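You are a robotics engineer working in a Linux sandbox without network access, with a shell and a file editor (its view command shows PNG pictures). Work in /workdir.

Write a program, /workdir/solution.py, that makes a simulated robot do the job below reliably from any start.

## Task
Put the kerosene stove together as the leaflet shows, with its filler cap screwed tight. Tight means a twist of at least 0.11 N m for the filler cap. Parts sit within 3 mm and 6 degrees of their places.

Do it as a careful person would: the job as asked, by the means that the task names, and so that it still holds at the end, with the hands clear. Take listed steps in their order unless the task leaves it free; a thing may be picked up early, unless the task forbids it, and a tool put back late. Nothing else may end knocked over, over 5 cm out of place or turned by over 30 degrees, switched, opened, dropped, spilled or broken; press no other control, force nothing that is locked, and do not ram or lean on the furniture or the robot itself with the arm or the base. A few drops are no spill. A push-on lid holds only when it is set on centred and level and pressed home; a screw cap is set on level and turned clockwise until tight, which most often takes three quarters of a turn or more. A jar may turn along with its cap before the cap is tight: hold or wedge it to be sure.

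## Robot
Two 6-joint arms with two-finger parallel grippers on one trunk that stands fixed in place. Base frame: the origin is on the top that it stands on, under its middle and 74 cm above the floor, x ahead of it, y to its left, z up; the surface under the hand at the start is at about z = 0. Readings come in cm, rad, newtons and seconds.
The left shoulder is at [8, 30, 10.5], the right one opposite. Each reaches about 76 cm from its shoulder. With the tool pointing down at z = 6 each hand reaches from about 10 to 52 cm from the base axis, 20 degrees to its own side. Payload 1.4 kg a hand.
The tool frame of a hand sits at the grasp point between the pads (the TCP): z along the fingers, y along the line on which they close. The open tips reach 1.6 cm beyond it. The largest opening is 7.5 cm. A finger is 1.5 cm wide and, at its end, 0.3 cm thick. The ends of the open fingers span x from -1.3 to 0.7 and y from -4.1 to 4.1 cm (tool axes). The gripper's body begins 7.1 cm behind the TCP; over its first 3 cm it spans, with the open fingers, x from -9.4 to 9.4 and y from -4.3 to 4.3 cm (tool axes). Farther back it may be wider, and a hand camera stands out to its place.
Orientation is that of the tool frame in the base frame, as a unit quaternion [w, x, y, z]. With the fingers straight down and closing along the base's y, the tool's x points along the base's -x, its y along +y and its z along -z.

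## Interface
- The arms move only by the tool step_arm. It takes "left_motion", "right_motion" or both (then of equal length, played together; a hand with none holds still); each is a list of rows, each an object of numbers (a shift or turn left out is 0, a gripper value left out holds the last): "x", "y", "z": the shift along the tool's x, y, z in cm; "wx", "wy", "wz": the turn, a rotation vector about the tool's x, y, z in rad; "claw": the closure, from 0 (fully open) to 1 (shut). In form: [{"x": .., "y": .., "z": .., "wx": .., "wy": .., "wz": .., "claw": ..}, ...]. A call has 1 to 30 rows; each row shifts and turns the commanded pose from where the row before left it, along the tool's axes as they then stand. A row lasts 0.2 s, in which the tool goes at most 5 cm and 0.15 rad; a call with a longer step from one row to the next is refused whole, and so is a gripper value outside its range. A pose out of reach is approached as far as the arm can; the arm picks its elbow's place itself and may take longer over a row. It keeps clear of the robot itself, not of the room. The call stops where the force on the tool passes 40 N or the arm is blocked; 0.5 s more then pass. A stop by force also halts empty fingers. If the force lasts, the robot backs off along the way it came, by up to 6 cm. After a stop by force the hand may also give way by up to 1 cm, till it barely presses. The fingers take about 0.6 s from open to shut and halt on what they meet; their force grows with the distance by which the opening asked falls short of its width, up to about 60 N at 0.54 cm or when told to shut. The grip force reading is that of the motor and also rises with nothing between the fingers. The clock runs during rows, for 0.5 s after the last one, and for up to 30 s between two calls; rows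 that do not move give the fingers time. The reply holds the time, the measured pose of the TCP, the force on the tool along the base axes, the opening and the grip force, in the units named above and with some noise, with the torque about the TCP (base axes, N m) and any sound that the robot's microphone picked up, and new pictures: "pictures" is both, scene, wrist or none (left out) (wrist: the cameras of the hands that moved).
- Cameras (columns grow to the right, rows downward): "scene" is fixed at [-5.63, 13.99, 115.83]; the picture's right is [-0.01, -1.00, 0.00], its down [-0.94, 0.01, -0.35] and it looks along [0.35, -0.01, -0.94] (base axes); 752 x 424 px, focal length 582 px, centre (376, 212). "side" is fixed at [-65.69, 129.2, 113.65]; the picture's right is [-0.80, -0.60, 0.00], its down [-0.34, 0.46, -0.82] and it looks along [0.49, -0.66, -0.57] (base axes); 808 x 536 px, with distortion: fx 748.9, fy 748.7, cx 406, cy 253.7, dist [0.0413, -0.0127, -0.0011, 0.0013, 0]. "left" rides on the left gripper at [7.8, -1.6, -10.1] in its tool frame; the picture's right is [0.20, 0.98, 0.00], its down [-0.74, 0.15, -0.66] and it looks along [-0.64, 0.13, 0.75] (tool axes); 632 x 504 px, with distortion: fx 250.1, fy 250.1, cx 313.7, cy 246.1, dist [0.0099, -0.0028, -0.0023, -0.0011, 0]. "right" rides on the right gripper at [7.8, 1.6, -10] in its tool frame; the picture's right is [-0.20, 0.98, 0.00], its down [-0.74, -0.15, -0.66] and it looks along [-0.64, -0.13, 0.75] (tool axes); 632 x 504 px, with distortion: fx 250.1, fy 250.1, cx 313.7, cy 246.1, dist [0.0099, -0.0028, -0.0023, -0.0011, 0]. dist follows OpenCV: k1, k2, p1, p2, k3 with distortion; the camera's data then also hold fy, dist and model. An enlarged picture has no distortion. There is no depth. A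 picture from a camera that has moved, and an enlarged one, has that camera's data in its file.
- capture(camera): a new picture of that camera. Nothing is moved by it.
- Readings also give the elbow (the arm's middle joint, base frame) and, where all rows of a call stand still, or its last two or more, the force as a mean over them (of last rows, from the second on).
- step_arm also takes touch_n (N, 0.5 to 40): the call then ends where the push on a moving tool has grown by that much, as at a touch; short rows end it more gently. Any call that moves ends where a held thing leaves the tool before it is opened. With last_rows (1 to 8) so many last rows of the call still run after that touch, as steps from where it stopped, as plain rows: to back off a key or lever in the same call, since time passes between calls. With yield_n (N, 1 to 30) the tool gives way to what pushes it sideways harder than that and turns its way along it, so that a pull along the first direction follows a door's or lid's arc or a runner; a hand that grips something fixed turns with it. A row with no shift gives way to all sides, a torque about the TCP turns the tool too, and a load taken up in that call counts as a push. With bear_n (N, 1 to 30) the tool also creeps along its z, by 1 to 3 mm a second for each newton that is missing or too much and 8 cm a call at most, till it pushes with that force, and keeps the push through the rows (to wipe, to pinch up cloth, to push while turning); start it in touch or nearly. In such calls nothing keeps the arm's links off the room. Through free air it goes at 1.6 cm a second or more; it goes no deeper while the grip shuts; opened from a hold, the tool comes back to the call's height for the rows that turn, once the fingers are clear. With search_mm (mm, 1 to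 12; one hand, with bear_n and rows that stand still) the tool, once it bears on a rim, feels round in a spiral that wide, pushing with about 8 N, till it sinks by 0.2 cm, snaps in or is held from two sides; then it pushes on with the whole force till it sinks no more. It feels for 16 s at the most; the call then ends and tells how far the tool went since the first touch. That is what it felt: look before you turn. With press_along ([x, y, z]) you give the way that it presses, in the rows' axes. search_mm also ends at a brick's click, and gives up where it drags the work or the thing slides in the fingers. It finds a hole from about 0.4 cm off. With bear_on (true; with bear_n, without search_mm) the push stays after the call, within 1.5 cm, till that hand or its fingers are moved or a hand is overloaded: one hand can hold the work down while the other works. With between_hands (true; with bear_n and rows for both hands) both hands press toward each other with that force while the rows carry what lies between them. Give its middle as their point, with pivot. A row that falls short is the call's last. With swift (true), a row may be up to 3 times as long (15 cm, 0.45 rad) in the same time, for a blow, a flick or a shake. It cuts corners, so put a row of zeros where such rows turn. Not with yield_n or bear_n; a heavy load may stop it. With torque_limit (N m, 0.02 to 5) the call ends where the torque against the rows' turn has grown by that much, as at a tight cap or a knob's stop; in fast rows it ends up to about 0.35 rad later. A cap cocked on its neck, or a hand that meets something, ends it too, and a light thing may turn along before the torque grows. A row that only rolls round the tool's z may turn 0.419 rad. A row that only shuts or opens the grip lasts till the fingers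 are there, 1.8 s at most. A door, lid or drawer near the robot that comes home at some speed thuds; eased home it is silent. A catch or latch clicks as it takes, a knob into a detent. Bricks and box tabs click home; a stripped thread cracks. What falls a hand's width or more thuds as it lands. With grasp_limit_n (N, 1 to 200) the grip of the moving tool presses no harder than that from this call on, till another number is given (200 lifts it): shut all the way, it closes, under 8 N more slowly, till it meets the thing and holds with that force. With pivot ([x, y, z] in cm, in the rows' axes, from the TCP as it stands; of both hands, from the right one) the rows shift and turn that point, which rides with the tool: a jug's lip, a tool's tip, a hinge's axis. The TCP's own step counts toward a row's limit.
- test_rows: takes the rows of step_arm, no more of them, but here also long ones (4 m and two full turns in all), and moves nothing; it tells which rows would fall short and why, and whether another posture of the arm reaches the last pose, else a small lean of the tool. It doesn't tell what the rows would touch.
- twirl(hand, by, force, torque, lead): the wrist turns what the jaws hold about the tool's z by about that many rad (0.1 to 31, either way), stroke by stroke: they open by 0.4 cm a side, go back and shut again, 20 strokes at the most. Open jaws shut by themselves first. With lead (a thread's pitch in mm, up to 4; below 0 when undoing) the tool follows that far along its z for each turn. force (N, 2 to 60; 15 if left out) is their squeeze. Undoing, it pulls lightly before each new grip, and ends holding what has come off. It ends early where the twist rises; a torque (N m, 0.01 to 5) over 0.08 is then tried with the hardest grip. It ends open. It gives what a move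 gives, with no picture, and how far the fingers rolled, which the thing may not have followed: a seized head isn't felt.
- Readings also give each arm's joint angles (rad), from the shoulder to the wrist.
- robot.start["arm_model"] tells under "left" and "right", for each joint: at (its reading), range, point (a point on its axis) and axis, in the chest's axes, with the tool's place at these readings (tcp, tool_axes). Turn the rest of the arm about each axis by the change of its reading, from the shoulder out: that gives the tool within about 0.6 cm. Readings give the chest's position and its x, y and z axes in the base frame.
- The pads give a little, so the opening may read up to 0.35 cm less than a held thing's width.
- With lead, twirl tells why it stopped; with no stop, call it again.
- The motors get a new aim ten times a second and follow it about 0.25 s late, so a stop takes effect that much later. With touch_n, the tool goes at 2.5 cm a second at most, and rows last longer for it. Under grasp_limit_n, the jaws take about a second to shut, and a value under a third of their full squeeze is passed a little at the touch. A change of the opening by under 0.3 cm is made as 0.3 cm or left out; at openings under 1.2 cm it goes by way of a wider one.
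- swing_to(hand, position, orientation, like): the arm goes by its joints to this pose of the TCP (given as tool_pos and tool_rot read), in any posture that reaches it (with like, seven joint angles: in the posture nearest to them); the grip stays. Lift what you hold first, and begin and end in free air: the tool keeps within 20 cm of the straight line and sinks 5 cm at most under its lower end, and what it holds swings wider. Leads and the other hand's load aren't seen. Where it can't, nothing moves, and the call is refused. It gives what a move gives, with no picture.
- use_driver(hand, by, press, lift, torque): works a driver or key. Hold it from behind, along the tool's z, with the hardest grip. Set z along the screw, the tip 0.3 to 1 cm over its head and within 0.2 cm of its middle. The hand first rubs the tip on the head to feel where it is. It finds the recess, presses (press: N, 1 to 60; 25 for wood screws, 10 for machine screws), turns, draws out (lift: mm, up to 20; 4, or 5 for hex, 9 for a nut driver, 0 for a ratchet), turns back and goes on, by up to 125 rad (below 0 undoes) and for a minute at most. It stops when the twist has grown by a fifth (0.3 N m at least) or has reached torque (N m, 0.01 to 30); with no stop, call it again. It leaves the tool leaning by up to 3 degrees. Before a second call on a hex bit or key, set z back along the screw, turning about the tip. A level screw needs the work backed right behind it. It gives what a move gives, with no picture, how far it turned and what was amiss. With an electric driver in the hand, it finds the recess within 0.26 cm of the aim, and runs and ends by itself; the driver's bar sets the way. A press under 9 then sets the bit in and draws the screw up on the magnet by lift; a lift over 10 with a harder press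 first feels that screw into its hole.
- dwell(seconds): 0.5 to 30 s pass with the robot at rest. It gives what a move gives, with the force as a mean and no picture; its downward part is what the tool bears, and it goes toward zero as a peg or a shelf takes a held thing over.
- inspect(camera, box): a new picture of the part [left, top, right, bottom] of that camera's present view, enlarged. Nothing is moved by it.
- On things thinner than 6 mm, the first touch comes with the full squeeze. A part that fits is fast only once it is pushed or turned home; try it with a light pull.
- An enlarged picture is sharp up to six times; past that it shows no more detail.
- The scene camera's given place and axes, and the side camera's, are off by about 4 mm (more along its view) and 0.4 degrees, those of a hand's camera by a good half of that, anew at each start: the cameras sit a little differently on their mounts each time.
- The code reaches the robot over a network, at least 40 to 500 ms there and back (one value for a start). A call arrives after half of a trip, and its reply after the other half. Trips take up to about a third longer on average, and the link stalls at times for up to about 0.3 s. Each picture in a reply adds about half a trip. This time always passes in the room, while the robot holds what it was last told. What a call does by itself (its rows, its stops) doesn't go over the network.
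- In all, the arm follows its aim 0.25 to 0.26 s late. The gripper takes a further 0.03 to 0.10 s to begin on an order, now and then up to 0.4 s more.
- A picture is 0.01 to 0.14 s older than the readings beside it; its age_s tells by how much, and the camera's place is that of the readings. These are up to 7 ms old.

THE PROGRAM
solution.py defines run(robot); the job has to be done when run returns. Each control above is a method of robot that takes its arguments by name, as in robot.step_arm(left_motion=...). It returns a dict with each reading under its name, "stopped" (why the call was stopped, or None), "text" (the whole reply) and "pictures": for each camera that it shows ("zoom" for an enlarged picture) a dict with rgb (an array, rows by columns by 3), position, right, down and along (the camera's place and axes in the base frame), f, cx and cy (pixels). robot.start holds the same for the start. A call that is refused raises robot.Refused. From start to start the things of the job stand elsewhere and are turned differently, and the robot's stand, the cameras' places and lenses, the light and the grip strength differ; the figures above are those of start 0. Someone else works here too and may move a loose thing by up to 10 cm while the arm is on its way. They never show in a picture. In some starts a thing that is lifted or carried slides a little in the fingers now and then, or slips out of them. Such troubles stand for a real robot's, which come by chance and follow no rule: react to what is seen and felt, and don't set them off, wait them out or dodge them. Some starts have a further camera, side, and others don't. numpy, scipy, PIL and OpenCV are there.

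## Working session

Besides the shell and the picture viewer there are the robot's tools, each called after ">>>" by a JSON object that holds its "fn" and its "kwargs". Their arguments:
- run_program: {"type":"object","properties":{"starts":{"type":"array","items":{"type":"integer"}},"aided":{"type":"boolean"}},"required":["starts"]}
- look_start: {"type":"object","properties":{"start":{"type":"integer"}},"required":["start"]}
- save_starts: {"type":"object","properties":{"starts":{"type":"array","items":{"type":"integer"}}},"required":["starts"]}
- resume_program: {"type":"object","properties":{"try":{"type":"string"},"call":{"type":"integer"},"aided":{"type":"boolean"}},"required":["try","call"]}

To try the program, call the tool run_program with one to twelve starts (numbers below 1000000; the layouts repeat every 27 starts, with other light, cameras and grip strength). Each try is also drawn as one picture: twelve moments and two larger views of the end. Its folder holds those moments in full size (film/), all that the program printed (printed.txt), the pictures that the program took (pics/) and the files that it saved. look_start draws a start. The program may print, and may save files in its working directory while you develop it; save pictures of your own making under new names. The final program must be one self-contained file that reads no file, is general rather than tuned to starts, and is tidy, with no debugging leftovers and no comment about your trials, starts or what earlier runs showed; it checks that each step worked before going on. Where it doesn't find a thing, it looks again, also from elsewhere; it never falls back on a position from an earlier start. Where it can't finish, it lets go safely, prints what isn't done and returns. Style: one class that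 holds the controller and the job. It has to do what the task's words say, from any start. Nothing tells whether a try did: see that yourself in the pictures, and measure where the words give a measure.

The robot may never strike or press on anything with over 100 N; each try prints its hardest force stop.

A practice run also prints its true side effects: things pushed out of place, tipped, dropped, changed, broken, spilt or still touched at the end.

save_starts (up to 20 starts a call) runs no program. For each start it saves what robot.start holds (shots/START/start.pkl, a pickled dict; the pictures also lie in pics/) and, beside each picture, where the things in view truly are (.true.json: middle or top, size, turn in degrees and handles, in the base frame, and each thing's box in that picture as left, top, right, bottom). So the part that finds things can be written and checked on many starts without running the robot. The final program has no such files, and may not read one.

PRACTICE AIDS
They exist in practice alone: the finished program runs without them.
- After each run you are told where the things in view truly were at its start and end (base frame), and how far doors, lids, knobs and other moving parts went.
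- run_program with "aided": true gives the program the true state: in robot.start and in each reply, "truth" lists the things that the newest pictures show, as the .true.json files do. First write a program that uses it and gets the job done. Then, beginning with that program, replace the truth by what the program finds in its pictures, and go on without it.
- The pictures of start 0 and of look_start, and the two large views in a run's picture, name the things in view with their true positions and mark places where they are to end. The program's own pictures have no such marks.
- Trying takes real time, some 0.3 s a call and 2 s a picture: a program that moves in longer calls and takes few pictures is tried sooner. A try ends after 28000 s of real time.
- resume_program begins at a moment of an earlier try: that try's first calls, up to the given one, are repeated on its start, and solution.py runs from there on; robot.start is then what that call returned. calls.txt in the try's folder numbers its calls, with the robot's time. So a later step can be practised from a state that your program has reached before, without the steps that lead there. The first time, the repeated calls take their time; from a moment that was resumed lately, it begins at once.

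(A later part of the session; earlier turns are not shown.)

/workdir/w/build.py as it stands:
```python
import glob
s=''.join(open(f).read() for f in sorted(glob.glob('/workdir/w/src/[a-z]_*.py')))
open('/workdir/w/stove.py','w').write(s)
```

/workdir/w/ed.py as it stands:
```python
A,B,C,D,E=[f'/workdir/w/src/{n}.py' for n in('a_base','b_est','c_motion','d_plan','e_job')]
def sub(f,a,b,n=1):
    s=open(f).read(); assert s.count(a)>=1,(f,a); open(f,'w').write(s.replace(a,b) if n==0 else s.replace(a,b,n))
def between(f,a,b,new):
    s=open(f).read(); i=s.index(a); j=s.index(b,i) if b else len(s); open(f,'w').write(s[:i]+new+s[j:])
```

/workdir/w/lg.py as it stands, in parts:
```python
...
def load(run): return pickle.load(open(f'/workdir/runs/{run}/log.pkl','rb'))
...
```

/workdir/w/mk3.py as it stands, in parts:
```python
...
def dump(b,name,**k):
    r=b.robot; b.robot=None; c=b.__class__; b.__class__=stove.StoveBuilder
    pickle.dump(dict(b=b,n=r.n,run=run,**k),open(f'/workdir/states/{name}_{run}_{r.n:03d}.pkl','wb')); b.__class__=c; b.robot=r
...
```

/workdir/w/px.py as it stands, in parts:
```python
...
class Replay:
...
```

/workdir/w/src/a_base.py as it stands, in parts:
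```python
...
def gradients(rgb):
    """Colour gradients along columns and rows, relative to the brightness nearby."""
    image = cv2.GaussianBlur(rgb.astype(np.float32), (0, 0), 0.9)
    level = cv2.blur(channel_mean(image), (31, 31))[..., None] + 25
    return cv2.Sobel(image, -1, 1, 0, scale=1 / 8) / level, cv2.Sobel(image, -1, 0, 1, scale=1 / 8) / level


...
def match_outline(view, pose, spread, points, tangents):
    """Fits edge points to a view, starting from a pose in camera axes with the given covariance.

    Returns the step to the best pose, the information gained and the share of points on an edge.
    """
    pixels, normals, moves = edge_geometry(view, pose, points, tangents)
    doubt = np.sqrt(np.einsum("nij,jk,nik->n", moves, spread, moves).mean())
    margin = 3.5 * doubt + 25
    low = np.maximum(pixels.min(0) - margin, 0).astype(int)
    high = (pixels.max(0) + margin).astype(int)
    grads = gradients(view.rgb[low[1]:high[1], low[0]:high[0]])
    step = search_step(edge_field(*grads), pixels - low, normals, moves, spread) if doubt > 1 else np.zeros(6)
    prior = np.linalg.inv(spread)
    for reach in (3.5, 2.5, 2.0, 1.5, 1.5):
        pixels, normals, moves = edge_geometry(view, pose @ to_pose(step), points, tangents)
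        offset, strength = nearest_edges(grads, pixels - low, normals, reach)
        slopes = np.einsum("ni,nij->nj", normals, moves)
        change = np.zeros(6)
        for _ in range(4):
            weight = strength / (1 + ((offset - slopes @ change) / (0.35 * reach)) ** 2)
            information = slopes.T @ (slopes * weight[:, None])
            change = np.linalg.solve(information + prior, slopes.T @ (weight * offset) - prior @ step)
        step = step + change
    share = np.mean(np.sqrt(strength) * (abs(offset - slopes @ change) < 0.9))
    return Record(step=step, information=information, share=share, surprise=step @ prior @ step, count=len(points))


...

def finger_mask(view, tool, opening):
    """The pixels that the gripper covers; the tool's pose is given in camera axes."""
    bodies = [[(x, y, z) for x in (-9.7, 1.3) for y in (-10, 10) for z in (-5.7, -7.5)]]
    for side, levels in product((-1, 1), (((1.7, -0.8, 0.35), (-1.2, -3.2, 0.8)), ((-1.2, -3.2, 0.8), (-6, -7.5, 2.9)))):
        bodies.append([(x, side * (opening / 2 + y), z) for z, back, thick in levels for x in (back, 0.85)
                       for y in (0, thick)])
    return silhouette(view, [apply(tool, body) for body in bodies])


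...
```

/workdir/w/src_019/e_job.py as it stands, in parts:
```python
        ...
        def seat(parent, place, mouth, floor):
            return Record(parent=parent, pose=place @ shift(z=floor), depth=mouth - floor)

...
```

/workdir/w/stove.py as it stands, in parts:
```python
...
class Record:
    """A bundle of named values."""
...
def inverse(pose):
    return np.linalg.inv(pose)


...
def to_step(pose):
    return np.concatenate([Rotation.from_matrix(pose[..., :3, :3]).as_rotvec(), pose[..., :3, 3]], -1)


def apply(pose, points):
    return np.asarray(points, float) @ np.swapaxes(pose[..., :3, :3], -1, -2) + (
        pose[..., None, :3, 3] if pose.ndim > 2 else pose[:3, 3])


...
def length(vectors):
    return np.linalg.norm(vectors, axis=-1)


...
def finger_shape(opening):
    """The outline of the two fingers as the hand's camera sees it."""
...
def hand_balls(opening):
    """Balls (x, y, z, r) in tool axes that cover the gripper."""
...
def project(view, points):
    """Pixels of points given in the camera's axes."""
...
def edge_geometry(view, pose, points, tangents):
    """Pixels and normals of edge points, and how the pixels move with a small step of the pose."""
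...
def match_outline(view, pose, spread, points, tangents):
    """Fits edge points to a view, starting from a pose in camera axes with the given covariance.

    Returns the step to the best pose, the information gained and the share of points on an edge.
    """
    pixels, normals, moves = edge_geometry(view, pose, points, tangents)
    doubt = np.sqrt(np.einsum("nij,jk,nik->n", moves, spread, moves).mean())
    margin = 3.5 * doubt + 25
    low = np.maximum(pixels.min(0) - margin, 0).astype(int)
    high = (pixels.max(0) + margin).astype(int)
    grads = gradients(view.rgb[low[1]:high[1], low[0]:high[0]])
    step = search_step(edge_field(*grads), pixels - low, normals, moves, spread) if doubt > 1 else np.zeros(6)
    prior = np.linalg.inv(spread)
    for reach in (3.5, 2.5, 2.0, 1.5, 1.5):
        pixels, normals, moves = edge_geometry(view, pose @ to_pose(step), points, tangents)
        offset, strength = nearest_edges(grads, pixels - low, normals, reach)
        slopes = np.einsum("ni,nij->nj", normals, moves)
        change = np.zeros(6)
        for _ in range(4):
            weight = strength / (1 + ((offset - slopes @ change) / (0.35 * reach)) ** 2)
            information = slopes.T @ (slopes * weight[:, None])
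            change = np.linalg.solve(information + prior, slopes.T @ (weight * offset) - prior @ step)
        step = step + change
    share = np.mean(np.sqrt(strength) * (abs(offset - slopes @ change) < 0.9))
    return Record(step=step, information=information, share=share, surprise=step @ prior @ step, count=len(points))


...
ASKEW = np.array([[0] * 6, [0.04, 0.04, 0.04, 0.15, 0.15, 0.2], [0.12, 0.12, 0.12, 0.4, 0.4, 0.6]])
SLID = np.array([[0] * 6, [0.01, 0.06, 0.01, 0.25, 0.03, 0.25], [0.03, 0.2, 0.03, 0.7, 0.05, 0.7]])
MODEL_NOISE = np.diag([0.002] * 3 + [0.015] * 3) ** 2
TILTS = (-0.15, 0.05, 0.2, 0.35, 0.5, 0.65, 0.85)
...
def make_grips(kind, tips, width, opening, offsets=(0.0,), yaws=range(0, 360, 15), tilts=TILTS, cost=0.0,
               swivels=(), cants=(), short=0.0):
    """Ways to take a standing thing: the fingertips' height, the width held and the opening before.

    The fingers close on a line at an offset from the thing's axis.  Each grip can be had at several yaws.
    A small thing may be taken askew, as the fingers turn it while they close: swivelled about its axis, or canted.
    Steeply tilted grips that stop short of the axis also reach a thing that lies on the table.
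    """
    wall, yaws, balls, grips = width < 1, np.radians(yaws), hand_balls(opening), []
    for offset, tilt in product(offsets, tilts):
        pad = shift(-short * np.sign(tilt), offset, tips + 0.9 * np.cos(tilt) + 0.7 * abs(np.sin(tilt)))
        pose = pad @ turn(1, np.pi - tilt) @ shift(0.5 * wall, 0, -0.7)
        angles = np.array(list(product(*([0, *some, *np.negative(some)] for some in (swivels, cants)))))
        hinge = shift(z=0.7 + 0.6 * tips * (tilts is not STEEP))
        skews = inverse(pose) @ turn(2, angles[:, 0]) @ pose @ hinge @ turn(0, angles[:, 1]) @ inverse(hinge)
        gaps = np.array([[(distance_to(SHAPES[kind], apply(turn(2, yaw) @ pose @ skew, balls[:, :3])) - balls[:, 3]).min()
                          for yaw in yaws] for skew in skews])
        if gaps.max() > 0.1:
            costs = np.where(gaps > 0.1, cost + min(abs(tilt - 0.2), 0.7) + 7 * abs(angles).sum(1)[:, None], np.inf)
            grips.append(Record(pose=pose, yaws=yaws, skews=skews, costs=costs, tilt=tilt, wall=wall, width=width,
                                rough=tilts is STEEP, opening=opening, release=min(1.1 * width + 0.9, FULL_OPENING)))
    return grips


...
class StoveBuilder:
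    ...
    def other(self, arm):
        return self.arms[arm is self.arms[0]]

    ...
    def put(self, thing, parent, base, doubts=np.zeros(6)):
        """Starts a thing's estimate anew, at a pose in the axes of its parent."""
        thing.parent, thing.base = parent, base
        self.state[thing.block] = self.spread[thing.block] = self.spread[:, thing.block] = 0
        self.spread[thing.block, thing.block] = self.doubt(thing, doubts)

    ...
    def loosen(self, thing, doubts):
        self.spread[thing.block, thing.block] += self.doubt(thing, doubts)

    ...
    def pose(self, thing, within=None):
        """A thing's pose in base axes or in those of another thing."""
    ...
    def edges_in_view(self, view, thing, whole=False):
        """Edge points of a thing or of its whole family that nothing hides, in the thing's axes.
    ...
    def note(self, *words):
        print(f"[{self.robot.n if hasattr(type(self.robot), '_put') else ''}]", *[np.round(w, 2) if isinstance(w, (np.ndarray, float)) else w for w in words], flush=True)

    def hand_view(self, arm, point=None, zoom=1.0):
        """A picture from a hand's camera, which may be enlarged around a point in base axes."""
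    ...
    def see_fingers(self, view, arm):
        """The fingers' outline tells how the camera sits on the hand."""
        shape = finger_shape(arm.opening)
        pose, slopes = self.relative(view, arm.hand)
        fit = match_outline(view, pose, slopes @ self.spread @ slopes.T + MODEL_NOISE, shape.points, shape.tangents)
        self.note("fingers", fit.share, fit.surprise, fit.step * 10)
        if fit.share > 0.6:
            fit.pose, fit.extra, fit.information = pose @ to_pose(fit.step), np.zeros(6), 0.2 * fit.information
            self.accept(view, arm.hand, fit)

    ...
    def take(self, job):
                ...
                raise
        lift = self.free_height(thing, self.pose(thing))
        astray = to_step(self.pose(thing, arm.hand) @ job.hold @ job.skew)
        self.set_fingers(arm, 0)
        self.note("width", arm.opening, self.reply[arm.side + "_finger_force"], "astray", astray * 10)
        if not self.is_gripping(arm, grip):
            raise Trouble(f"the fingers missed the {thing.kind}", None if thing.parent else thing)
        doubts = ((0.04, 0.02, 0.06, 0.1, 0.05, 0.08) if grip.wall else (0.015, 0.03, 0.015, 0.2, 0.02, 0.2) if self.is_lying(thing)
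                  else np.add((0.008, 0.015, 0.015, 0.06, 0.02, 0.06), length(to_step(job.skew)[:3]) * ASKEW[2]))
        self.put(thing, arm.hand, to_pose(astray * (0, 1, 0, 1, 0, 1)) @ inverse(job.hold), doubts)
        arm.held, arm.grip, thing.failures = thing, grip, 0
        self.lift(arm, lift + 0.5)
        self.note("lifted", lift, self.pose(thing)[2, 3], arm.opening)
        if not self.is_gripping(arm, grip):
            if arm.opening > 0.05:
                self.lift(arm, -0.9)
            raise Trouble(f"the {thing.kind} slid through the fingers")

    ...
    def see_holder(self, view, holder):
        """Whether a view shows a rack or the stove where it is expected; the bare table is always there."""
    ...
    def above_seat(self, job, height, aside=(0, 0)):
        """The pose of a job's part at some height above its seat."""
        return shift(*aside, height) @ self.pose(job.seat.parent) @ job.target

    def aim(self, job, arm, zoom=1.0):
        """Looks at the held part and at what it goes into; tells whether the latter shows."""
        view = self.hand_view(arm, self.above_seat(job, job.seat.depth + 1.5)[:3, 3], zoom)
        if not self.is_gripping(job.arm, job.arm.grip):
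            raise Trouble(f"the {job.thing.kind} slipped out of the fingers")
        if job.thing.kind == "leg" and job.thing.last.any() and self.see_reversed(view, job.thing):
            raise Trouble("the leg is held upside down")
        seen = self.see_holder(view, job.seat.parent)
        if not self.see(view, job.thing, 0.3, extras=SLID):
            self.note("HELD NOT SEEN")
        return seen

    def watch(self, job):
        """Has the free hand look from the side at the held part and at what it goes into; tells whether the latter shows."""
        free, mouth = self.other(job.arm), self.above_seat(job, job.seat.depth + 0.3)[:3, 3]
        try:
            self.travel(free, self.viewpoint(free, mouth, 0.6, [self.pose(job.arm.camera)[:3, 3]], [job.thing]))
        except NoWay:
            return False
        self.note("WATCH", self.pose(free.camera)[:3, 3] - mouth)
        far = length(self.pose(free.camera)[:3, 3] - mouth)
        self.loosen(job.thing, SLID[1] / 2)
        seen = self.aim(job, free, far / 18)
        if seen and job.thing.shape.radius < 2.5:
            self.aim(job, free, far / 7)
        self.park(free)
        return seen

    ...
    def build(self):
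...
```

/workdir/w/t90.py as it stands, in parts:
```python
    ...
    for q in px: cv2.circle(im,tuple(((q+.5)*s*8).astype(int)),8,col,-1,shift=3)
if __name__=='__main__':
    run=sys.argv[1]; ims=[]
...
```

View /tmp/m.png

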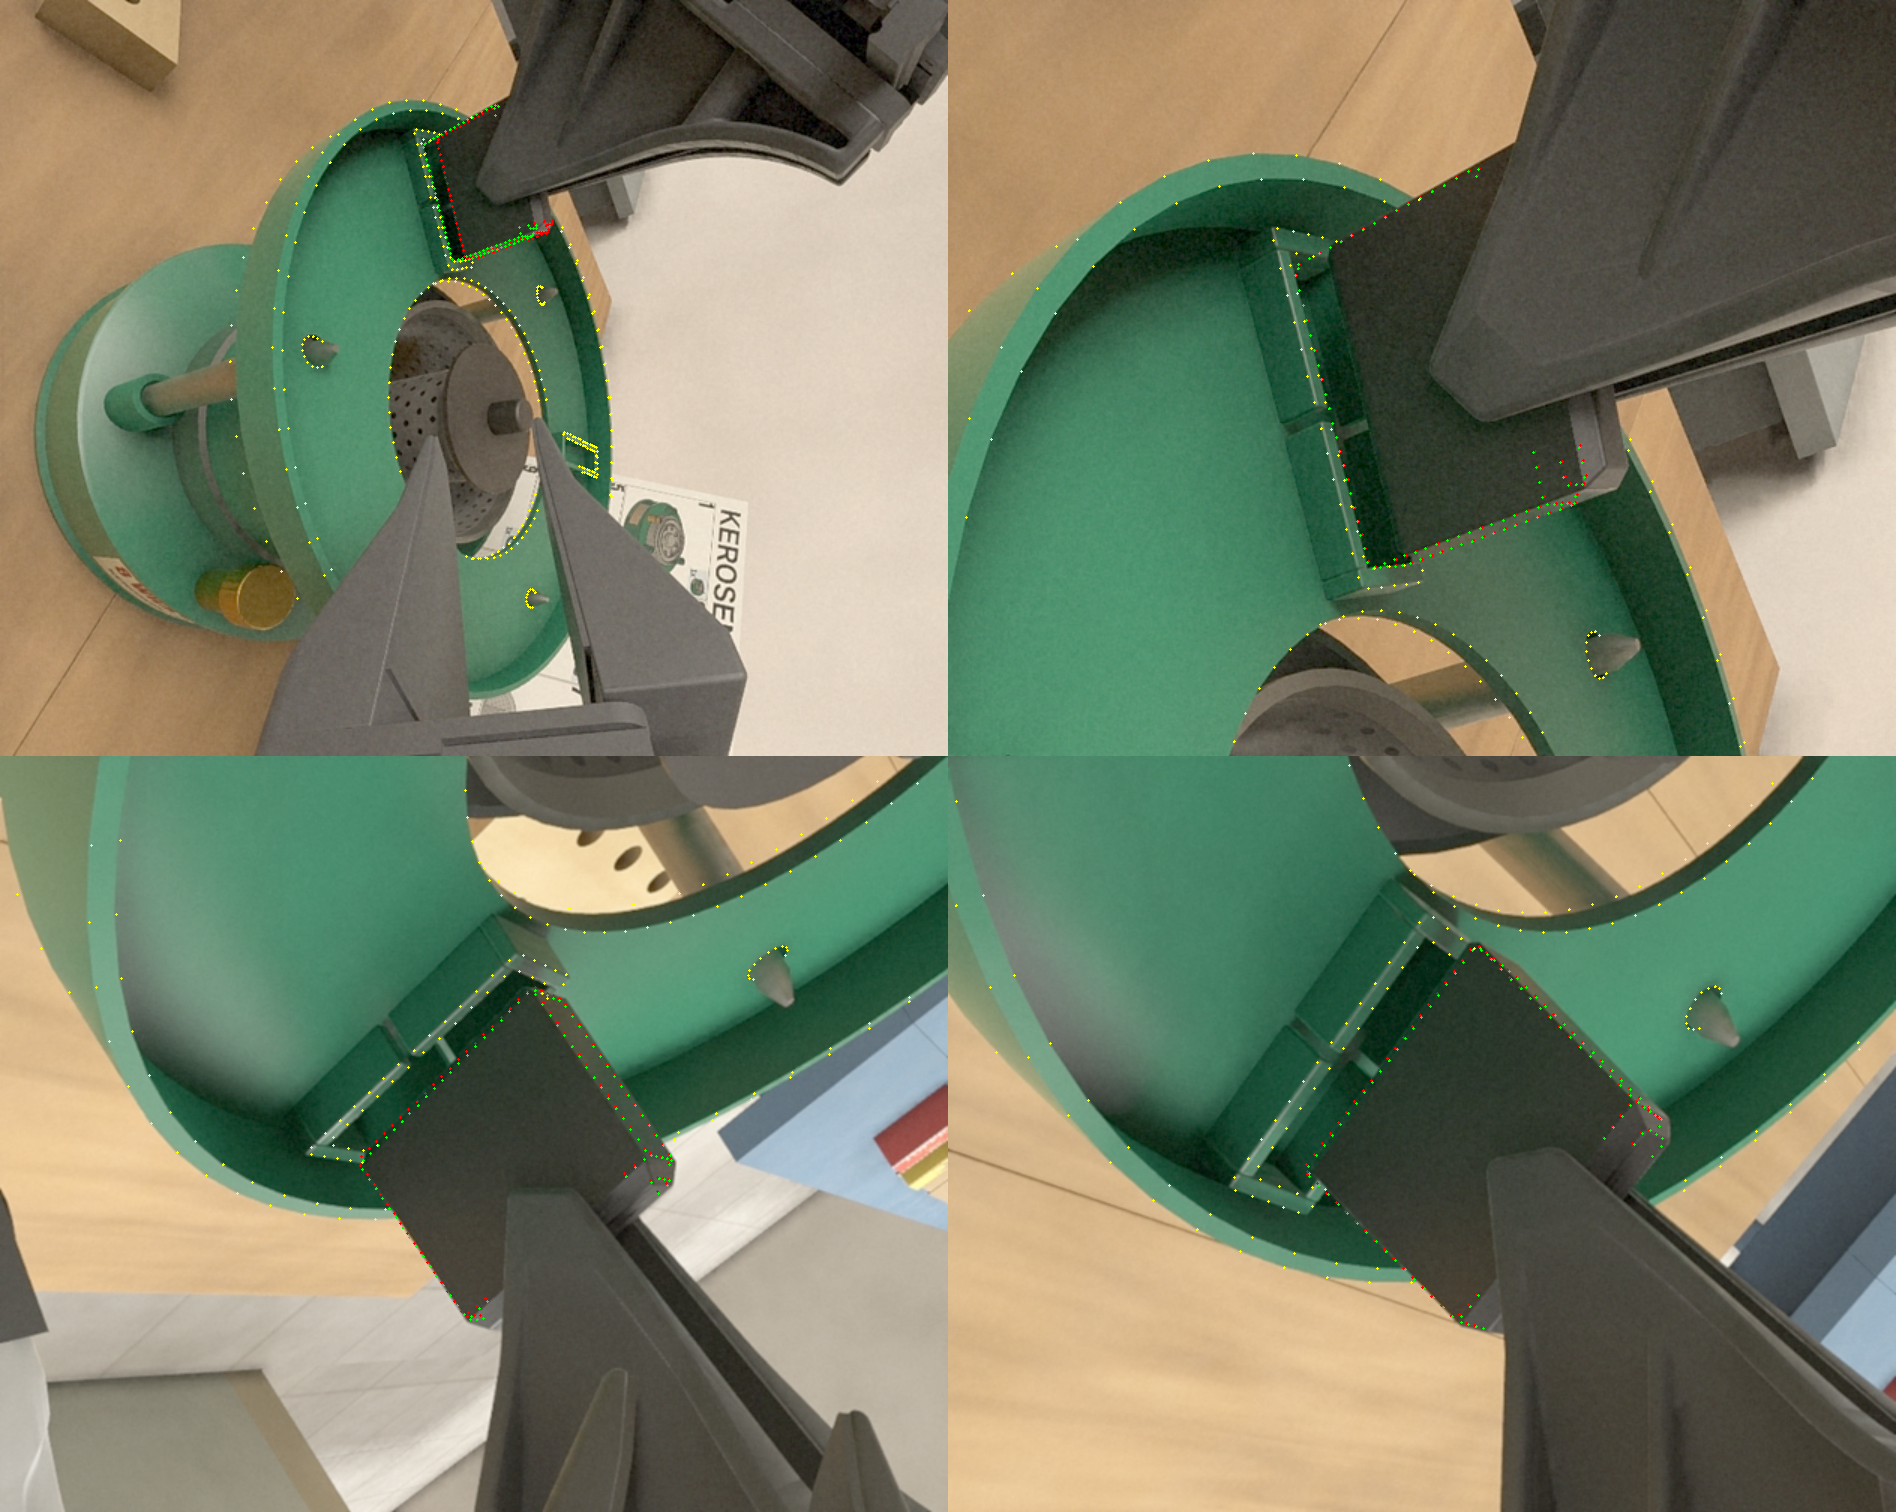

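```bash
cd /workdir/w && mkdir -p ../legstates && mv ../states/aim_025_start68_[3-6]*.pkl ../legstates/ && rm -f ../states/* && cat > mk4.py <<'EOF'
"""mk4.py RUN: replays; saves for each set_in the state at its start and the list of its events"""
import sys,importlib.util,pickle,io,contextlib,os,time
sys.path.insert(0,'/workdir/w')
run=sys.argv[1]
spec=importlib.util.spec_from_file_location('stove',f'/workdir/runs/{run}/stove_used.py'); stove=importlib.util.module_from_spec(spec); sys.modules['stove']=stove; spec.loader.exec_module(stove)
from px import *
EV=[]
def dumps(b,**k):
    r=b.robot; b.robot=None; c=b.__class__; b.__class__=stove.StoveBuilder
    vs=[t.views for t in b.things]
    for t in b.things: t.views=[]
    s=pickle.dumps(dict(b=b,n=r.n,run=run,**k)); b.__class__=c; b.robot=r
    for t,v in zip(b.things,vs): t.views=v
    return s
class B(stove.StoveBuilder):
    def set_in(b,job):
        s=dumps(b,job=job); n=b.robot.n; EV.clear(); ok=False
        try: super().set_in(job); ok=True
        finally: pickle.dump((s,list(EV),ok),open(f'/workdir/states/{job.thing.kind.split()[0]}_{run}_{n:03d}.pkl','wb'))
    def order(b,control,**k):
        ways=[a.way.copy() for a in b.arms]; n=b.robot.n
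        try: return super().order(control,**k)
        finally:
            if b.robot.n>n: EV.append(('order',n,control,ways))
    def aim(b,job,arm,zoom=1.0):
        EV.append(('aim',b.robot.n,arm is job.arm,zoom)); return super().aim(job,arm,zoom)
    def watch(b,job):
        EV.append(('watch',b.robot.n)); return super().watch(job)
    def lower(b,*a):
        EV.append(('lower',b.robot.n)); r=super().lower(*a); EV.append(('lowered',b.robot.n,r)); return r
b=B(Replay(run)); t=time.time()
with contextlib.redirect_stdout(io.StringIO()):
    try: b.build()
    except End as e: pass
print(run,b.robot.n,len(b.robot.L),round(time.time()-t))
EOF
ls ../runs | grep -E "^02[45]_" | OMP_NUM_THREADS=1 xargs -P 2 -n 1 python3 mk4.py > /tmp/mk4.txt 2>&1; cat /tmp/mk4.txt; du -sh ../states
```

```text
Still running in the background as job /tmp/bash_jobs.1000/287089f5e37d (pid 7677).
```

```bash
cd /workdir/w && cat > t92.py <<'EOF'
"""t92.py KIND VARIANT.. : replays the looks of each set_in with variants; prints the miss when the part finally went in"""
import sys,glob,pickle,io,contextlib,os,numpy as np
import stove
from stove import *
from px import *
import px
np.set_printoptions(suppress=True,linewidth=200)
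_C={}
class R(Replay):
    def __init__(s,run,n):
        if run not in _C: _C[run]=Replay(run)
        s.__dict__.update(_C[run].__dict__); s.n=n
def play(f,cls,log=False):
    s,ev,ok=pickle.load(open(f,'rb')); d=pickle.loads(s); b=d['b']; job=d['job']; b.__class__=cls; b.robot=R(d['run'],d['n']); out=[]
    b.f=f
    if hasattr(b,'begin'): b.begin(job)
    with contextlib.redirect_stdout(sys.stdout if log else io.StringIO()):
        for e in ev:
            b.robot.n=e[1]
            try:
                if e[0]=='order':
                    for a,w in zip(b.arms,e[3]): a.way=w
                    b.order(e[2])
                elif e[0]=='aim': b.aim(job,job.arm if e[2] else b.other(job.arm),e[3])
                elif e[0]=='watch': b.before_watch(job)
                elif e[0]=='lowered':
                    out.append((e[2],to_step(inverse(b.above_seat(job,0))@b.pose(job.thing))))
            except Trouble as t: pass
    return job,ok,out
def main(V):
    kind=sys.argv[1]; names=sys.argv[2:]; res={v:[] for v in names}
    for f in sorted(glob.glob(f'/workdir/states/{kind}*.pkl')):
        line=os.path.basename(f)[:-4].split('_',1)[1].replace('start',''); bad=False
        for v in names:
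            job,ok,out=play(f,V[v],len(kind)>12)
            if not ok or not job.seat.parent: break
            m=out[-1][1]; res[v].append(m); bad|=max(abs(m[3:5]))>0.17 or abs(m[5])>0.2 or (kind[0]=='s' and abs(m[2])>0.06)
            line+=' | %3.0f %3.0f %3.0f %4.1f %4.1f %4.1f'%(*m[:3]*100,*m[3:]*10)
        else:
            if bad or len(out)>1: print(line,'w',job.grip.width,len(out))
    for v in names:
        a=np.array(res[v])*(100,100,100,10,10,10); print(v,len(a),'rms',np.sqrt((a**2).mean(0)).round(2),'med',np.median(abs(a),0).round(2))
class Cur(StoveBuilder):
    def before_watch(b,job): b.loosen(job.thing,SLID[1]/2)
class Blind(StoveBuilder):
    def before_watch(b,job): pass
    def see(b,view,thing,*a,**k):
        if thing.parent is not None and thing.parent.arm: return True
        return super().see(view,thing,*a,**k)
if __name__=='__main__': main(dict(cur=Cur,blind=Blind))
EOF
sleep 420; cat /tmp/mk4.txt | wc -l
```

```text
24
```

```bash
cd /workdir/w && cat /tmp/mk4.txt | tr '\n' ';'; du -sh ../states; time python3 t92.py support cur blind
```

```text
024_start55 509 510 38;024_start54 647 648 40;024_start57 532 533 38;024_start56 504 505 41;024_start58 482 483 34;024_start59 600 601 44;024_start60 737 738 45;024_start61 890 891 74;024_start62 683 684 56;024_start63 501 502 34;024_start65 540 541 39;024_start64 726 727 81;025_start66 512 513 42;025_start67 607 608 40;025_start69 589 590 97;025_start68 921 922 125;025_start70 648 649 63;025_start71 605 606 64;025_start72 516 517 45;025_start80 502 503 47;025_start81 508 509 38;025_start88 570 571 40;025_start89 525 526 38;025_start91 620 621 55;496M	../states
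024_54_479 |   1   1  -1  1.9 -0.7  0.2 |   1   1  -1  0.5  0.3  0.5 w 1.12 3
024_55_416 |  -1   1  -1  1.0  1.5  0.8 |  -1  -2  -1  1.3  1.9  3.6 w 1.12 2
024_55_444 |   1   2   1 -0.6 -0.4  0.4 |   2   6  -1 -2.3  0.5  4.0 w 1.12 3
024_55_488 |   1   3  -0  0.4 -1.1 -0.6 |   0   4   1  0.5 -1.9 -1.3 w 4.3 2
024_56_434 |   1  -0   1  2.9 -0.2 -1.3 |   1   1   1  5.5 -0.6 -1.2 w 1.12 1
024_57_495 |   1   3  -0  0.6  0.1  1.2 |   1   3   0  0.9 -0.6  3.1 w 4.3 1
024_57_520 |   2   1   0  1.6 -0.4  1.2 |   2  -2  -0  3.0 -0.0  1.1 w 1.12 1
024_58_407 |  -4   2  -0  2.8 -0.3 -3.1 |  -3   1  -1  3.4  0.1 -3.5 w 1.12 1
024_58_428 |   3   3  -0  0.6 -1.4 -1.2 |   3   2   1  1.0 -1.8 -1.5 w 4.3 1
024_58_446 |   1   1   0  1.4 -1.0 -0.3 |   0   1   0 -0.2 -0.6 -1.1 w 1.12 3
024_59_485 |  -3   1  -1  0.2  1.1 -0.5 |  -3  -1  -0  0.0  0.7  3.5 w 1.12 3
024_59_530 |  -2  -2  -0  0.2 -0.5  0.2 |  -1  -3   0  0.4  0.8  2.5 w 4.3 1
024_59_552 |   0   0   0  2.7 -0.5  2.5 |  -0  -1   1  0.9 -1.0  5.3 w 1.12 4
024_60_461 |   0   1   1  3.0 -1.2 -0.6 |   2  -1   1  0.2 -0.3  0.6 w 1.12 3
024_60_510 |  -1  -0  -1  1.0  0.0 -1.0 |  -1  -1  -1  1.4 -0.5  0.4 w 1.12 2
024_61_452 |   3   1  -0  1.0 -0.6  0.2 |   4  -2   0 -1.9 -1.4  0.5 w 1.12 3
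024_61_495 |  -1   3   0  0.7 -1.3 -0.3 |   4  11   5 -1.1 -3.9  3.8 w 4.3 5
024_62_444 |  -3   3  -1 -0.6 -0.6 -0.7 |  -2   2  -2  0.2 -0.0 -0.9 w 1.12 2
024_62_474 |  -1  -2  -1 -0.6  1.4 -0.1 |  -2  -3  -0 -0.6 -1.1 -0.9 w 4.3 4
024_63_487 |   2  -2   0  0.3  0.7  0.3 |   3  -2   0  0.4  1.8 -0.9 w 4.3 1
024_64_487 |   2  -0   0  3.0 -0.3 -2.3 |   1  -0   1  3.8 -0.7 -1.7 w 1.12 1
024_64_518 |   2   1   0  0.0  0.2  0.8 |   1  10   1 -6.0 -0.3  2.2 w 1.12 3
024_64_557 |  -1   2  -0  0.7 -2.2 -0.4 |  -0   2   1  0.7 -0.9 -1.0 w 4.3 3
024_65_460 |  -0   2   0  1.8  0.5 -3.0 |  -1   1  -1  1.9  0.6 -2.1 w 1.12 1
024_65_484 |  -2   1  -0  0.3  3.1 -0.6 |  -2   1   0  0.2  0.5 -0.3 w 4.3 3
025_66_442 |  -2   3  -0  1.8  0.2 -0.9 |  -2   2  -2  1.1  0.5 -1.4 w 1.12 1
025_66_468 |   2   1   1  1.0 -1.0  0.2 |   2  -3   2  0.5 -0.3  6.7 w 1.12 1
025_67_512 |   1   3   0 -0.9  0.4 -5.5 |   2   3  -0 -1.8  1.0  1.1 w 1.12 1
025_67_537 |  -0   1  -1  0.2 -2.8 -1.6 |   2   1   0  0.4 -0.8 -0.9 w 4.3 1
025_68_719 |   0   2   0  2.0 -0.2 -0.4 |   0   2  -0  0.7 -0.1 -0.5 w 1.12 1
025_68_744 |   2   1  -1  0.2 -0.7  0.1 |   7   1   3  0.3  2.2  0.5 w 4.3 1
025_70_543 |   2  -1  -0  1.1 -1.3  2.5 |   1  -4  -0  2.6 -1.4  4.8 w 1.12 1
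025_71_440 |  -1   3  -0  0.7  0.5 -2.3 |  -0   4  -0  0.3  0.9 -2.5 w 1.12 1
025_71_485 |   2   3   0 -1.5  0.1 -3.9 |   2   2  -1 -2.2  0.0  2.6 w 1.12 1
025_72_449 |   0   0  -1  1.9  0.1  0.5 |   0  -0  -1  1.5 -0.1  0.8 w 1.12 1
025_72_479 |   2   2  -1  0.3 -0.8  0.2 |   2   3  -3 -0.4 -0.9  0.2 w 4.3 2
025_80_405 |  -1   3   1 -0.3 -0.4 -1.6 |  -2   3   1 -2.4 -0.6 -2.3 w 1.12 1
025_80_428 |   2   2   1 -0.5  0.0 -3.8 |   3   2  -0 -0.8  0.5  0.5 w 1.12 1
025_81_461 |  -1  -1  -0 -1.3  0.6  0.0 |  -1  -1  -1  0.6  0.4 -1.0 w 1.12 3
025_88_467 |   1   0  -0 -0.6 -0.6  0.3 |   2   2  -4 -1.1  2.0  1.2 w 4.3 1
025_88_495 |   0  -1  -0  0.4 -0.5 -1.2 |   2  -1   1  0.9 -0.0  1.3 w 1.12 5
025_91_457 |   1   2  -1  1.8 -1.7 -0.9 |   1   2  -1  0.5 -1.7 -1.5 w 1.12 1
025_91_508 |  -1   1   1  1.8  1.7  0.3 |  -2   0   2  1.0  1.4 -1.7 w 1.12 2
cur 63 rms [1.69 1.8  0.6  1.22 0.97 1.45] med [1.26 1.43 0.5  0.68 0.58 0.56]
blind 63 rms [2.12 2.74 1.35 1.6  1.06 2.03] med [1.65 1.66 0.68 0.66 0.63 1.15]
real	1m12.544s
user	2m4.826s
sys	0m3.258s
```

```bash
cd /workdir/w && cat > t93.py <<'EOF'
from t92 import *
FLAT=np.array((0,1,0,1,0,1))
_g=stove.gradients; _m=stove.match_outline
def match_outline(view,pose,spread,points,tangents):
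    mask=getattr(view,'explained',None)
    if mask is None: return _m(view,pose,spread,points,tangents)
    pixels,normals,moves=edge_geometry(view,pose,points,tangents)
    doubt=np.sqrt(np.einsum("nij,jk,nik->n",moves,spread,moves).mean()); margin=3.5*doubt+25
    low=np.maximum(pixels.min(0)-margin,0).astype(int); high=(pixels.max(0)+margin).astype(int)
    stove.gradients=lambda rgb:[g*(~mask[low[1]:high[1],low[0]:high[0],None]) for g in _g(rgb)]
    try: return _m(view,pose,spread,points,tangents)
    finally: stove.gradients=_g
stove.match_outline=match_outline
class Flat(StoveBuilder):
    L=.5; M=0; own=1
    def begin(b,job):
        if hasattr(job,'skew') and not job.thing.failures:
            b.put(job.thing,job.arm.hand,b.pose(job.thing,job.arm.hand),np.add((0.008,0.015,0.012,0.06,0.02,0.06),length(to_step(job.skew)[:3])*ASKEW[2]*FLAT))
    def before_watch(b,job): b.loosen(job.thing,SLID[1]*b.L*FLAT)
    def aim(self,job,arm,zoom=1.0):
        view=self.hand_view(arm,self.above_seat(job,job.seat.depth+1.5)[:3,3],zoom)
        seen=self.see_holder(view,job.seat.parent)
        if job.seat.parent and (self.M==2 or (self.M and arm is not job.arm)):
            h=job.seat.parent; p,t,_=self.edges_in_view(view,h); P=self.pose(h,view.camera)
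            mask=np.zeros(view.blocked.shape,np.uint8)
            if len(p):
                seg=np.stack([project(view,apply(P,p+k*t*h.shape.spacing*.6)) for k in(-1,1)],1)
                cv2.polylines(mask,list(seg.round().astype(np.int32)),False,1,5)
            view.explained=(mask>0); view.blocked=view.blocked|view.explained
        if self.own or arm is not job.arm: self.see(view,job.thing,0.3,extras=SLID*FLAT)
        return seen
def V(**k): return type('V',(Flat,),k)
if __name__=='__main__': main(dict(cur=Cur,flat=Flat,m1=V(M=1),m2=V(M=2),m1l=V(M=1,L=.2),l=V(L=.2),noown=V(M=1,own=0)))
EOF
export OMP_NUM_THREADS=1; (python3 t93.py support flat m1 m2 > /tmp/a.txt &); python3 t93.py support l m1l noown > /tmp/b.txt; sleep 10; cat /tmp/a.txt; tail -3 /tmp/b.txt
```

```text
024_54_479 |   1   1  -1  1.9 -0.4 -0.0 |   1   1  -1  1.9 -0.4 -0.1 |   1   1  -1  1.9 -0.4 -0.0 w 1.12 3
024_55_416 |  -1   1  -1  0.9  1.5  0.8 |  -1   1  -1  0.9  1.5  0.8 |  -1   1  -1  0.8  1.5  0.8 w 1.12 2
024_55_444 |   1   3  -0 -0.6  0.0  0.6 |   1   3  -0 -0.7  0.0  0.7 |   2   3  -1 -0.7 -0.1  0.8 w 1.12 3
024_55_488 |   1   3  -0  0.5 -1.1 -0.6 |   1   3  -0  0.5 -1.1 -0.6 |   1   3   0  0.5 -1.0 -0.5 w 4.3 2
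024_56_434 |   1   0   1  3.1 -0.4 -1.5 |   1   0   1  3.1 -0.4 -1.5 |   1   0   1  3.1 -0.3 -1.5 w 1.12 1
024_57_520 |   2   1   0  0.5 -0.4  1.5 |   2   1   0  0.5 -0.4  1.5 |   1  -0   0  0.1 -0.5  2.1 w 1.12 1
024_58_407 |  -4   2  -0  2.8 -0.3 -3.1 |  -4   2  -0  2.8 -0.3 -3.1 |  -4   2  -0  3.0 -0.2 -3.1 w 1.12 1
024_58_446 |   1   1   0  1.4 -0.9 -0.4 |   1   2   0  1.3 -0.9 -0.3 |   1   2   0  1.3 -0.9 -0.4 w 1.12 3
024_59_485 |  -3   1  -1  0.3  1.0 -0.6 |  -3   1  -1  0.3  1.0  0.1 |  -3   1  -1  0.3  1.0  0.1 w 1.12 3
024_59_552 |   0   0   0  2.7 -0.5  2.5 |   0   0   0  2.7 -0.5  2.5 |   0   0   1  3.0 -0.6  2.5 w 1.12 4
024_60_461 |   1   1   1  3.1 -0.9 -0.6 |   1   1   1  2.9 -0.9 -0.5 |   1   1   1  2.9 -0.9 -0.5 w 1.12 3
024_60_510 |  -1  -0  -1  1.0  0.0 -1.0 |  -1  -0  -1  1.0  0.0 -1.0 |  -1  -0  -1  0.4  0.0 -1.0 w 1.12 2
024_61_452 |   3   1   0  0.7 -1.0 -0.8 |   3   0   0  0.8 -1.2 -0.5 |   3   0   0  0.7 -1.2 -0.7 w 1.12 3
024_61_495 |  -1   6   7 -0.2  0.2  0.9 |  -0   6   7 -0.2  0.3  0.5 |  -0   6   7 -0.2  0.4  0.5 w 4.3 5
024_62_444 |  -3   3  -1 -0.6 -0.6 -0.7 |  -3   3  -1 -0.6 -0.6 -0.7 |  -3   3  -1 -0.5 -0.5 -0.7 w 1.12 2
024_62_474 |  -0  -2  -1 -0.5  1.4 -0.1 |  -1  -2  -1 -0.5  1.3 -0.1 |  -1  -2  -0 -0.6  1.3 -0.1 w 4.3 4
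024_64_487 |   2  -0   0  3.0 -0.3 -2.3 |   2  -0   0  3.0 -0.3 -2.3 |   2  -0   0  3.1 -0.3 -2.3 w 1.12 1
024_64_518 |   2   1   0  0.1  0.2  0.8 |   2   1   0 -0.1  0.1  1.3 |   1   1   1 -0.0  0.1  1.3 w 1.12 3
024_64_557 |  -1   2  -0  0.7 -2.3 -0.4 |  -1   2  -0  0.7 -2.2  0.5 |  -0   2  -0  0.6 -2.3  0.5 w 4.3 3
024_65_460 |  -0   2   0  1.8  0.6 -3.0 |  -0   2   0  1.8  0.6 -3.0 |  -0   2   0  1.8  0.5 -3.0 w 1.12 1
024_65_484 |  -2   1  -1  0.3  3.1 -0.6 |  -3   1  -0  0.3  3.0 -0.4 |  -3   1  -0  0.2  3.0 -0.4 w 4.3 3
025_66_442 |  -2   3  -0  1.8  0.3 -1.0 |  -2   3  -0  1.7  0.3 -1.0 |  -2   3  -0  1.7  0.3 -1.0 w 1.12 1
025_67_512 |   1   3   0 -0.9  0.5 -5.6 |   1   2   0 -0.5  0.4  1.0 |   1   2   0 -0.6  0.5  1.0 w 1.12 1
025_67_537 |  -1   1  -1  0.2 -2.8 -1.6 |   5   1   0  0.3 -1.6 -2.2 |   5   1   0  0.2 -1.7 -2.2 w 4.3 1
025_67_590 |   1   2  -1  0.4 -1.4 -0.0 |  11   2  -1  0.5 10.0  0.7 |   2   2  -0  0.4 -1.4 -0.0 w 4.3 1
025_68_719 |   0   2   0  2.0 -0.2 -0.4 |   0   1   0  2.0 -0.2 -0.5 |   1   2   0  1.9 -0.1 -0.5 w 1.12 1
025_70_543 |   1  -1  -0  1.0 -1.2  2.5 |   1  -1  -0  1.0 -1.2  2.5 |   2  -1  -0  1.0 -1.2  2.5 w 1.12 1
025_71_440 |  -1   4   0  0.6  0.6 -2.4 |  -1   3   0  0.6  0.6 -2.4 |  -1   4  -0  0.7  0.6 -2.4 w 1.12 1
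025_71_485 |   2   2  -0 -1.5  0.1 -3.9 |   2   3  -1 -0.9 -0.1  3.4 |   2   3  -0 -1.0 -0.0  3.4 w 1.12 1
025_72_449 |   0   0  -1  1.9  0.1  0.4 |  -0   0  -1  2.0  0.1  0.4 |  -0  -0  -1  2.1  0.1  0.4 w 1.12 1
025_72_479 |  -1   2  -4 -0.2 -0.9  0.0 |  -1   2  -4 -0.0 -0.8  0.2 |  -1   2  -4 -0.0 -0.8  0.2 w 4.3 2
025_80_428 |   2   2   1 -0.5  0.3 -4.0 |   2   3   1 -0.6  0.2  0.7 |   2   2   0 -0.5  0.2  0.7 w 1.12 1
025_81_461 |  -1  -1  -0 -1.3  0.8  0.2 |  -1  -1  -0 -1.3  0.8  0.2 |  -1  -1  -0 -1.3  0.8  0.2 w 1.12 3
025_88_495 |   1  -1   1  0.3 -0.7 -0.7 |   1  -1   1  0.3 -0.6 -0.8 |   1  -1   1  0.3 -0.7 -0.8 w 1.12 5
025_91_457 |   1  -2  -1  7.4 -1.6  2.9 |   1   1  -1  1.3 -1.5 -1.4 |   1   1  -1  1.3 -1.5 -1.4 w 1.12 1
025_91_508 |  -1   1   2  1.8  2.1  0.8 |  -1   1   2  1.8  2.1  0.7 |  -1   1   2  1.8  2.1  0.7 w 1.12 2
flat 63 rms [1.84 1.96 1.34 1.53 0.95 1.52] med [1.26 1.44 0.54 0.64 0.55 0.65]
m1 63 rms [2.35 1.96 1.46 1.2  1.55 1.22] med [1.36 1.44 0.52 0.64 0.55 0.66]
m2 63 rms [1.96 1.94 1.46 1.21 0.94 1.22] med [1.4  1.47 0.55 0.66 0.55 0.65]
l 63 rms [1.88 1.91 1.46 1.48 0.93 1.23] med [1.22 1.43 0.55 0.64 0.55 0.64]
m1l 63 rms [2.16 1.93 1.48 1.16 0.95 1.24] med [1.22 1.44 0.46 0.66 0.5  0.66]
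noown 63 rms [2.23 2.27 1.48 1.48 0.99 1.43] med [1.43 1.56 0.56 0.79 0.61 0.79]
```

```bash
cd /workdir/w && cp -r src src_025 && python3 - <<'EOF'
from ed import *
sub(A,"""    grads = gradients(view.rgb[low[1]:high[1], low[0]:high[0]])
""","""    window = np.s_[low[1]:high[1], low[0]:high[0]]
    grads = [grad * ~view.spent[window][..., None] for grad in gradients(view.rgb[window])]
""")
sub(A,"""def finger_mask(view, tool, opening):""",'''def edge_mask(view, pose, points, strokes):
    """The pixels under short strokes through edge points; their pose is given in camera axes."""
    ends = np.stack([project(view, apply(pose, points + side * strokes)) for side in (-1, 1)], 1)
    return cv2.polylines(np.zeros(view.rgb.shape[:2], np.uint8), list(ends.round().astype(np.int32)), False, 1, 5) > 0


def finger_mask(view, tool, opening):''')
EOF
sed -n '/^def camera_pose/,/^def pick_pixels/p' src/a_base.py
```

```text
def camera_pose(picture):
    u, _, v = np.linalg.svd(np.c_[picture["right"], picture["down"], picture["along"]])
    pose = shift(*picture["position"])
    pose[:3, :3] = u @ v
    return pose


def make_view(picture, camera):
    return Record(rgb=picture["rgb"], camera=camera, dist=picture.get("dist"),
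                  blocked=np.zeros(picture["rgb"].shape[:2], bool),
                  focal=np.array([picture["f"], picture.get("fy", picture["f"])], float),
                  centre=np.array([picture["cx"], picture["cy"]], float) - 0.5)


def project(view, points):
    """Pixels of points given in the camera's axes."""
    flat = points[..., :2] / np.maximum(points[..., 2:], 1e-3)
    if view.dist is not None:
        k1, k2, p1, p2 = view.dist[:4]
        x, y = flat[..., 0], flat[..., 1]
        square = np.minimum(x * x + y * y, 4)
        gain = 1 + k1 * square + k2 * square ** 2
        flat = np.stack([x * gain + 2 * p1 * x * y + p2 * (square + 2 * x * x),
                         y * gain + p1 * (square + 2 * y * y) + 2 * p2 * x * y], -1)
    return view.centre + view.focal * flat


def pick_pixels(image, pixels):
```

```bash
cd /workdir/w && python3 - <<'EOF'
from ed import *
sub(A,"~view.spent[window]","~view.blocked[window]")
sub(B,"""        shape = finger_shape(arm.opening)
""","""        shape, view = finger_shape(arm.opening), Record(**{**vars(view), "blocked": np.zeros_like(view.blocked)})
""")
sub(E,"""        if not self.see(view, job.thing, 0.3, extras=SLID):
            self.note("HELD NOT SEEN")
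""","""        if job.seat.parent is self.plate:
            points, tangents, _ = self.edges_in_view(view, self.plate)
            view.blocked |= edge_mask(view, self.pose(self.plate, view.camera), points, 0.2 * tangents)
        self.see(view, job.thing, 0.3, extras=SLID * job.grip.play)
""")
sub(E,"self.loosen(job.thing, SLID[1] / 2)","self.loosen(job.thing, SLID[1] * job.grip.play / 3)")
sub(E,"""else np.add((0.008, 0.015, 0.015, 0.06, 0.02, 0.06), length(to_step(job.skew)[:3]) * ASKEW[2]))""",
"""else (0.008, 0.015, 0.012, 0.06, 0.02, 0.06) + length(to_step(job.skew)[:3]) * ASKEW[2] * grip.play)""")
sub(B,"""    wall, yaws, balls, grips = width < 1, np.radians(yaws), hand_balls(opening), []
""","""    wall, yaws, balls, grips = width < 1, np.radians(yaws), hand_balls(opening), []
    play = ALONG_PADS if kind == "support" and width < 2 else np.ones(6)
""")
sub(B,"""costs=costs, tilt=tilt, wall=wall, width=width,
""","""costs=costs, tilt=tilt, wall=wall, width=width, play=play,
""")
sub(B,"""MODEL_NOISE =""","""ALONG_PADS = np.array([0, 1, 0, 1, 0, 1])
MODEL_NOISE =""")
sub(B,"""also reach a thing that lies on the table.
""","""also reach a thing that lies on the table.
    The play tells in which of the six ways the held thing can shift: broad faces stay flat on the pads.
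""")
sub(E,"astray * (0, 1, 0, 1, 0, 1)","astray * ALONG_PADS")
EOF
python3 build.py; cat > t94.py <<'EOF'
from t92 import *
class New(StoveBuilder):
    def begin(b,job):
        job.grip.play=ALONG_PADS if job.thing.kind=='support' and job.grip.width<2 else np.ones(6)
        if job.thing.kind=='support' and hasattr(job,'skew') and not job.thing.failures and not job.grip.rough:
            b.put(job.thing,job.arm.hand,b.pose(job.thing,job.arm.hand),np.add((0.008,0.015,0.012,0.06,0.02,0.06),length(to_step(job.skew)[:3])*ASKEW[2]*job.grip.play))
    def before_watch(b,job): b.loosen(job.thing,SLID[1]*job.grip.play/3)
if __name__=='__main__': main(dict(new=New))
EOF
export OMP_NUM_THREADS=1; (for k in leg cap spreader plate drum; do python3 t94.py $k new; done > /tmp/a.txt 2>&1 &); python3 t94.py support new | grep -v "^024"; python3 t94.py wick new;  cat /tmp/a.txt
```

```text
025_67_537 |  -0   1  -0  0.2 -2.9 -2.2 w 4.3 1
025_68_719 |   0   2   0  1.8 -0.1 -0.5 w 1.12 1
025_70_543 |   1  -1  -0  1.1 -1.3  2.6 w 1.12 1
025_71_440 |  -1   3  -0  0.7  0.6 -2.4 w 1.12 1
025_71_485 |   2   2  -1 -0.6 -0.0  3.4 w 1.12 1
025_72_449 |   0   0  -1  2.0  0.1  0.4 w 1.12 1
025_72_479 |   2   2  -1  0.2 -0.8  0.2 w 4.3 2
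025_81_461 |  -0  -0  -0 -1.4  0.8 -0.3 w 1.12 3
025_88_495 |   1  -1   1  0.3 -0.7 -0.8 w 1.12 5
025_91_508 |  -1   1   2  1.8  2.1  0.6 w 1.12 2
new 63 rms [2.07 1.76 0.96 1.25 1.   1.26] med [1.43 1.43 0.48 0.65 0.57 0.64]
024_54_112 |   1  -0  -1 -0.9 -0.5  2.2 w 1.2 1
024_65_264 |   0   0   1 -1.9 -0.4  0.9 w 1.2 1
025_68_110 |   1  -0   3 -1.7 -0.1  0.7 w 1.2 1
025_68_217 |   1   0   1 -1.8 -0.2  0.7 w 1.2 1
025_68_237 |  -0   1  -1 -1.8 -0.4  0.3 w 1.2 1
025_81_239 |  -0   1   1 -3.1 -2.1  1.0 w 1.2 1
025_91_101 |  -1  -0   2  1.7 -1.1  0.3 w 1.2 1
new 192 rms [0.54 0.63 2.94 0.7  0.45 0.67] med [0.39 0.39 1.68 0.42 0.28 0.49]
024_55_371 |   1   0   4  1.9 -2.8  2.1 w 1.4 1
024_57_390 |   2  -1   5 -0.1  1.2 -0.1 w 1.4 3
024_63_360 |   0   1  -8  0.2  1.0 -0.7 w 1.4 3
024_65_378 |   1   1   3 -0.4 -0.3  2.1 w 1.4 1
025_66_335 |   2   0  -8  0.6  2.2  1.2 w 1.4 1
025_67_375 |   1   2   3  0.2 -0.5  2.8 w 1.4 1
025_70_354 |  -0   1  14 -0.6  0.7 -0.9 w 1.4 3
new 70 rms [0.81 0.79 4.36 0.58 0.67 0.74] med [0.49 0.53 1.77 0.37 0.34 0.41]
025_69_053 |  -2  -1  -4 -0.1  0.5  3.4 w 3.1 3
025_70_041 |   1   2  -1 -1.9  1.2 -0.1 w 3.1 2
025_72_038 |   3   2  -2 -2.5 -0.3  0.3 w 3.1 1
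new 24 rms [2.09 1.9  1.76 0.92 0.83 1.19] med [1.53 1.46 1.2  0.55 0.61 0.69]
024_57_339 |  -0  -0  -0  1.7 -2.2 -0.0 w 1.58 1
024_64_342 |  -1   0  -3 -0.8 -2.3  0.3 w 1.58 1
025_71_320 |  -1   0  -2 -0.1 -1.0  0.2 w 1.58 2
new 23 rms [0.9  0.46 1.26 0.57 0.82 0.43] med [0.35 0.34 0.63 0.27 0.38 0.22]
024_60_442 |   1  -0  -0 -0.8  1.4 -2.3 w 5.95 1
024_61_428 |  -0   0   1 -2.2 -0.9 -0.8 w 5.95 1
024_64_463 |   3   0   0  0.0 -1.2  0.0 w 5.95 2
025_66_405 |   0   0   0 -0.5  2.1  0.4 w 5.95 3
025_70_422 |   0   1  -0 -1.7  1.2 -0.6 w 5.95 1
025_80_387 |  -0  -1  -1  3.0  0.9 -1.2 w 5.95 1
025_88_412 |  -1  -0   1  1.7 -0.3 -0.8 w 5.95 1
new 23 rms [0.84 0.62 0.49 1.18 0.94 0.96] med [0.41 0.31 0.39 0.72 0.74 0.62]
024_54_290 |   3   1  -0  0.1 -0.3  2.8 w 0.3 3
024_63_276 |   1   3   1  1.0 -0.1  2.0 w 0.3 1
024_65_284 |   1   2   2  1.2 -0.3  2.0 w 0.3 1
025_88_247 |   1   3  -1  1.8 -0.0  1.2 w 0.3 1
new 24 rms [1.7  2.37 1.27 0.79 0.51 1.36] med [0.97 2.26 1.   0.65 0.31 1.23]
```

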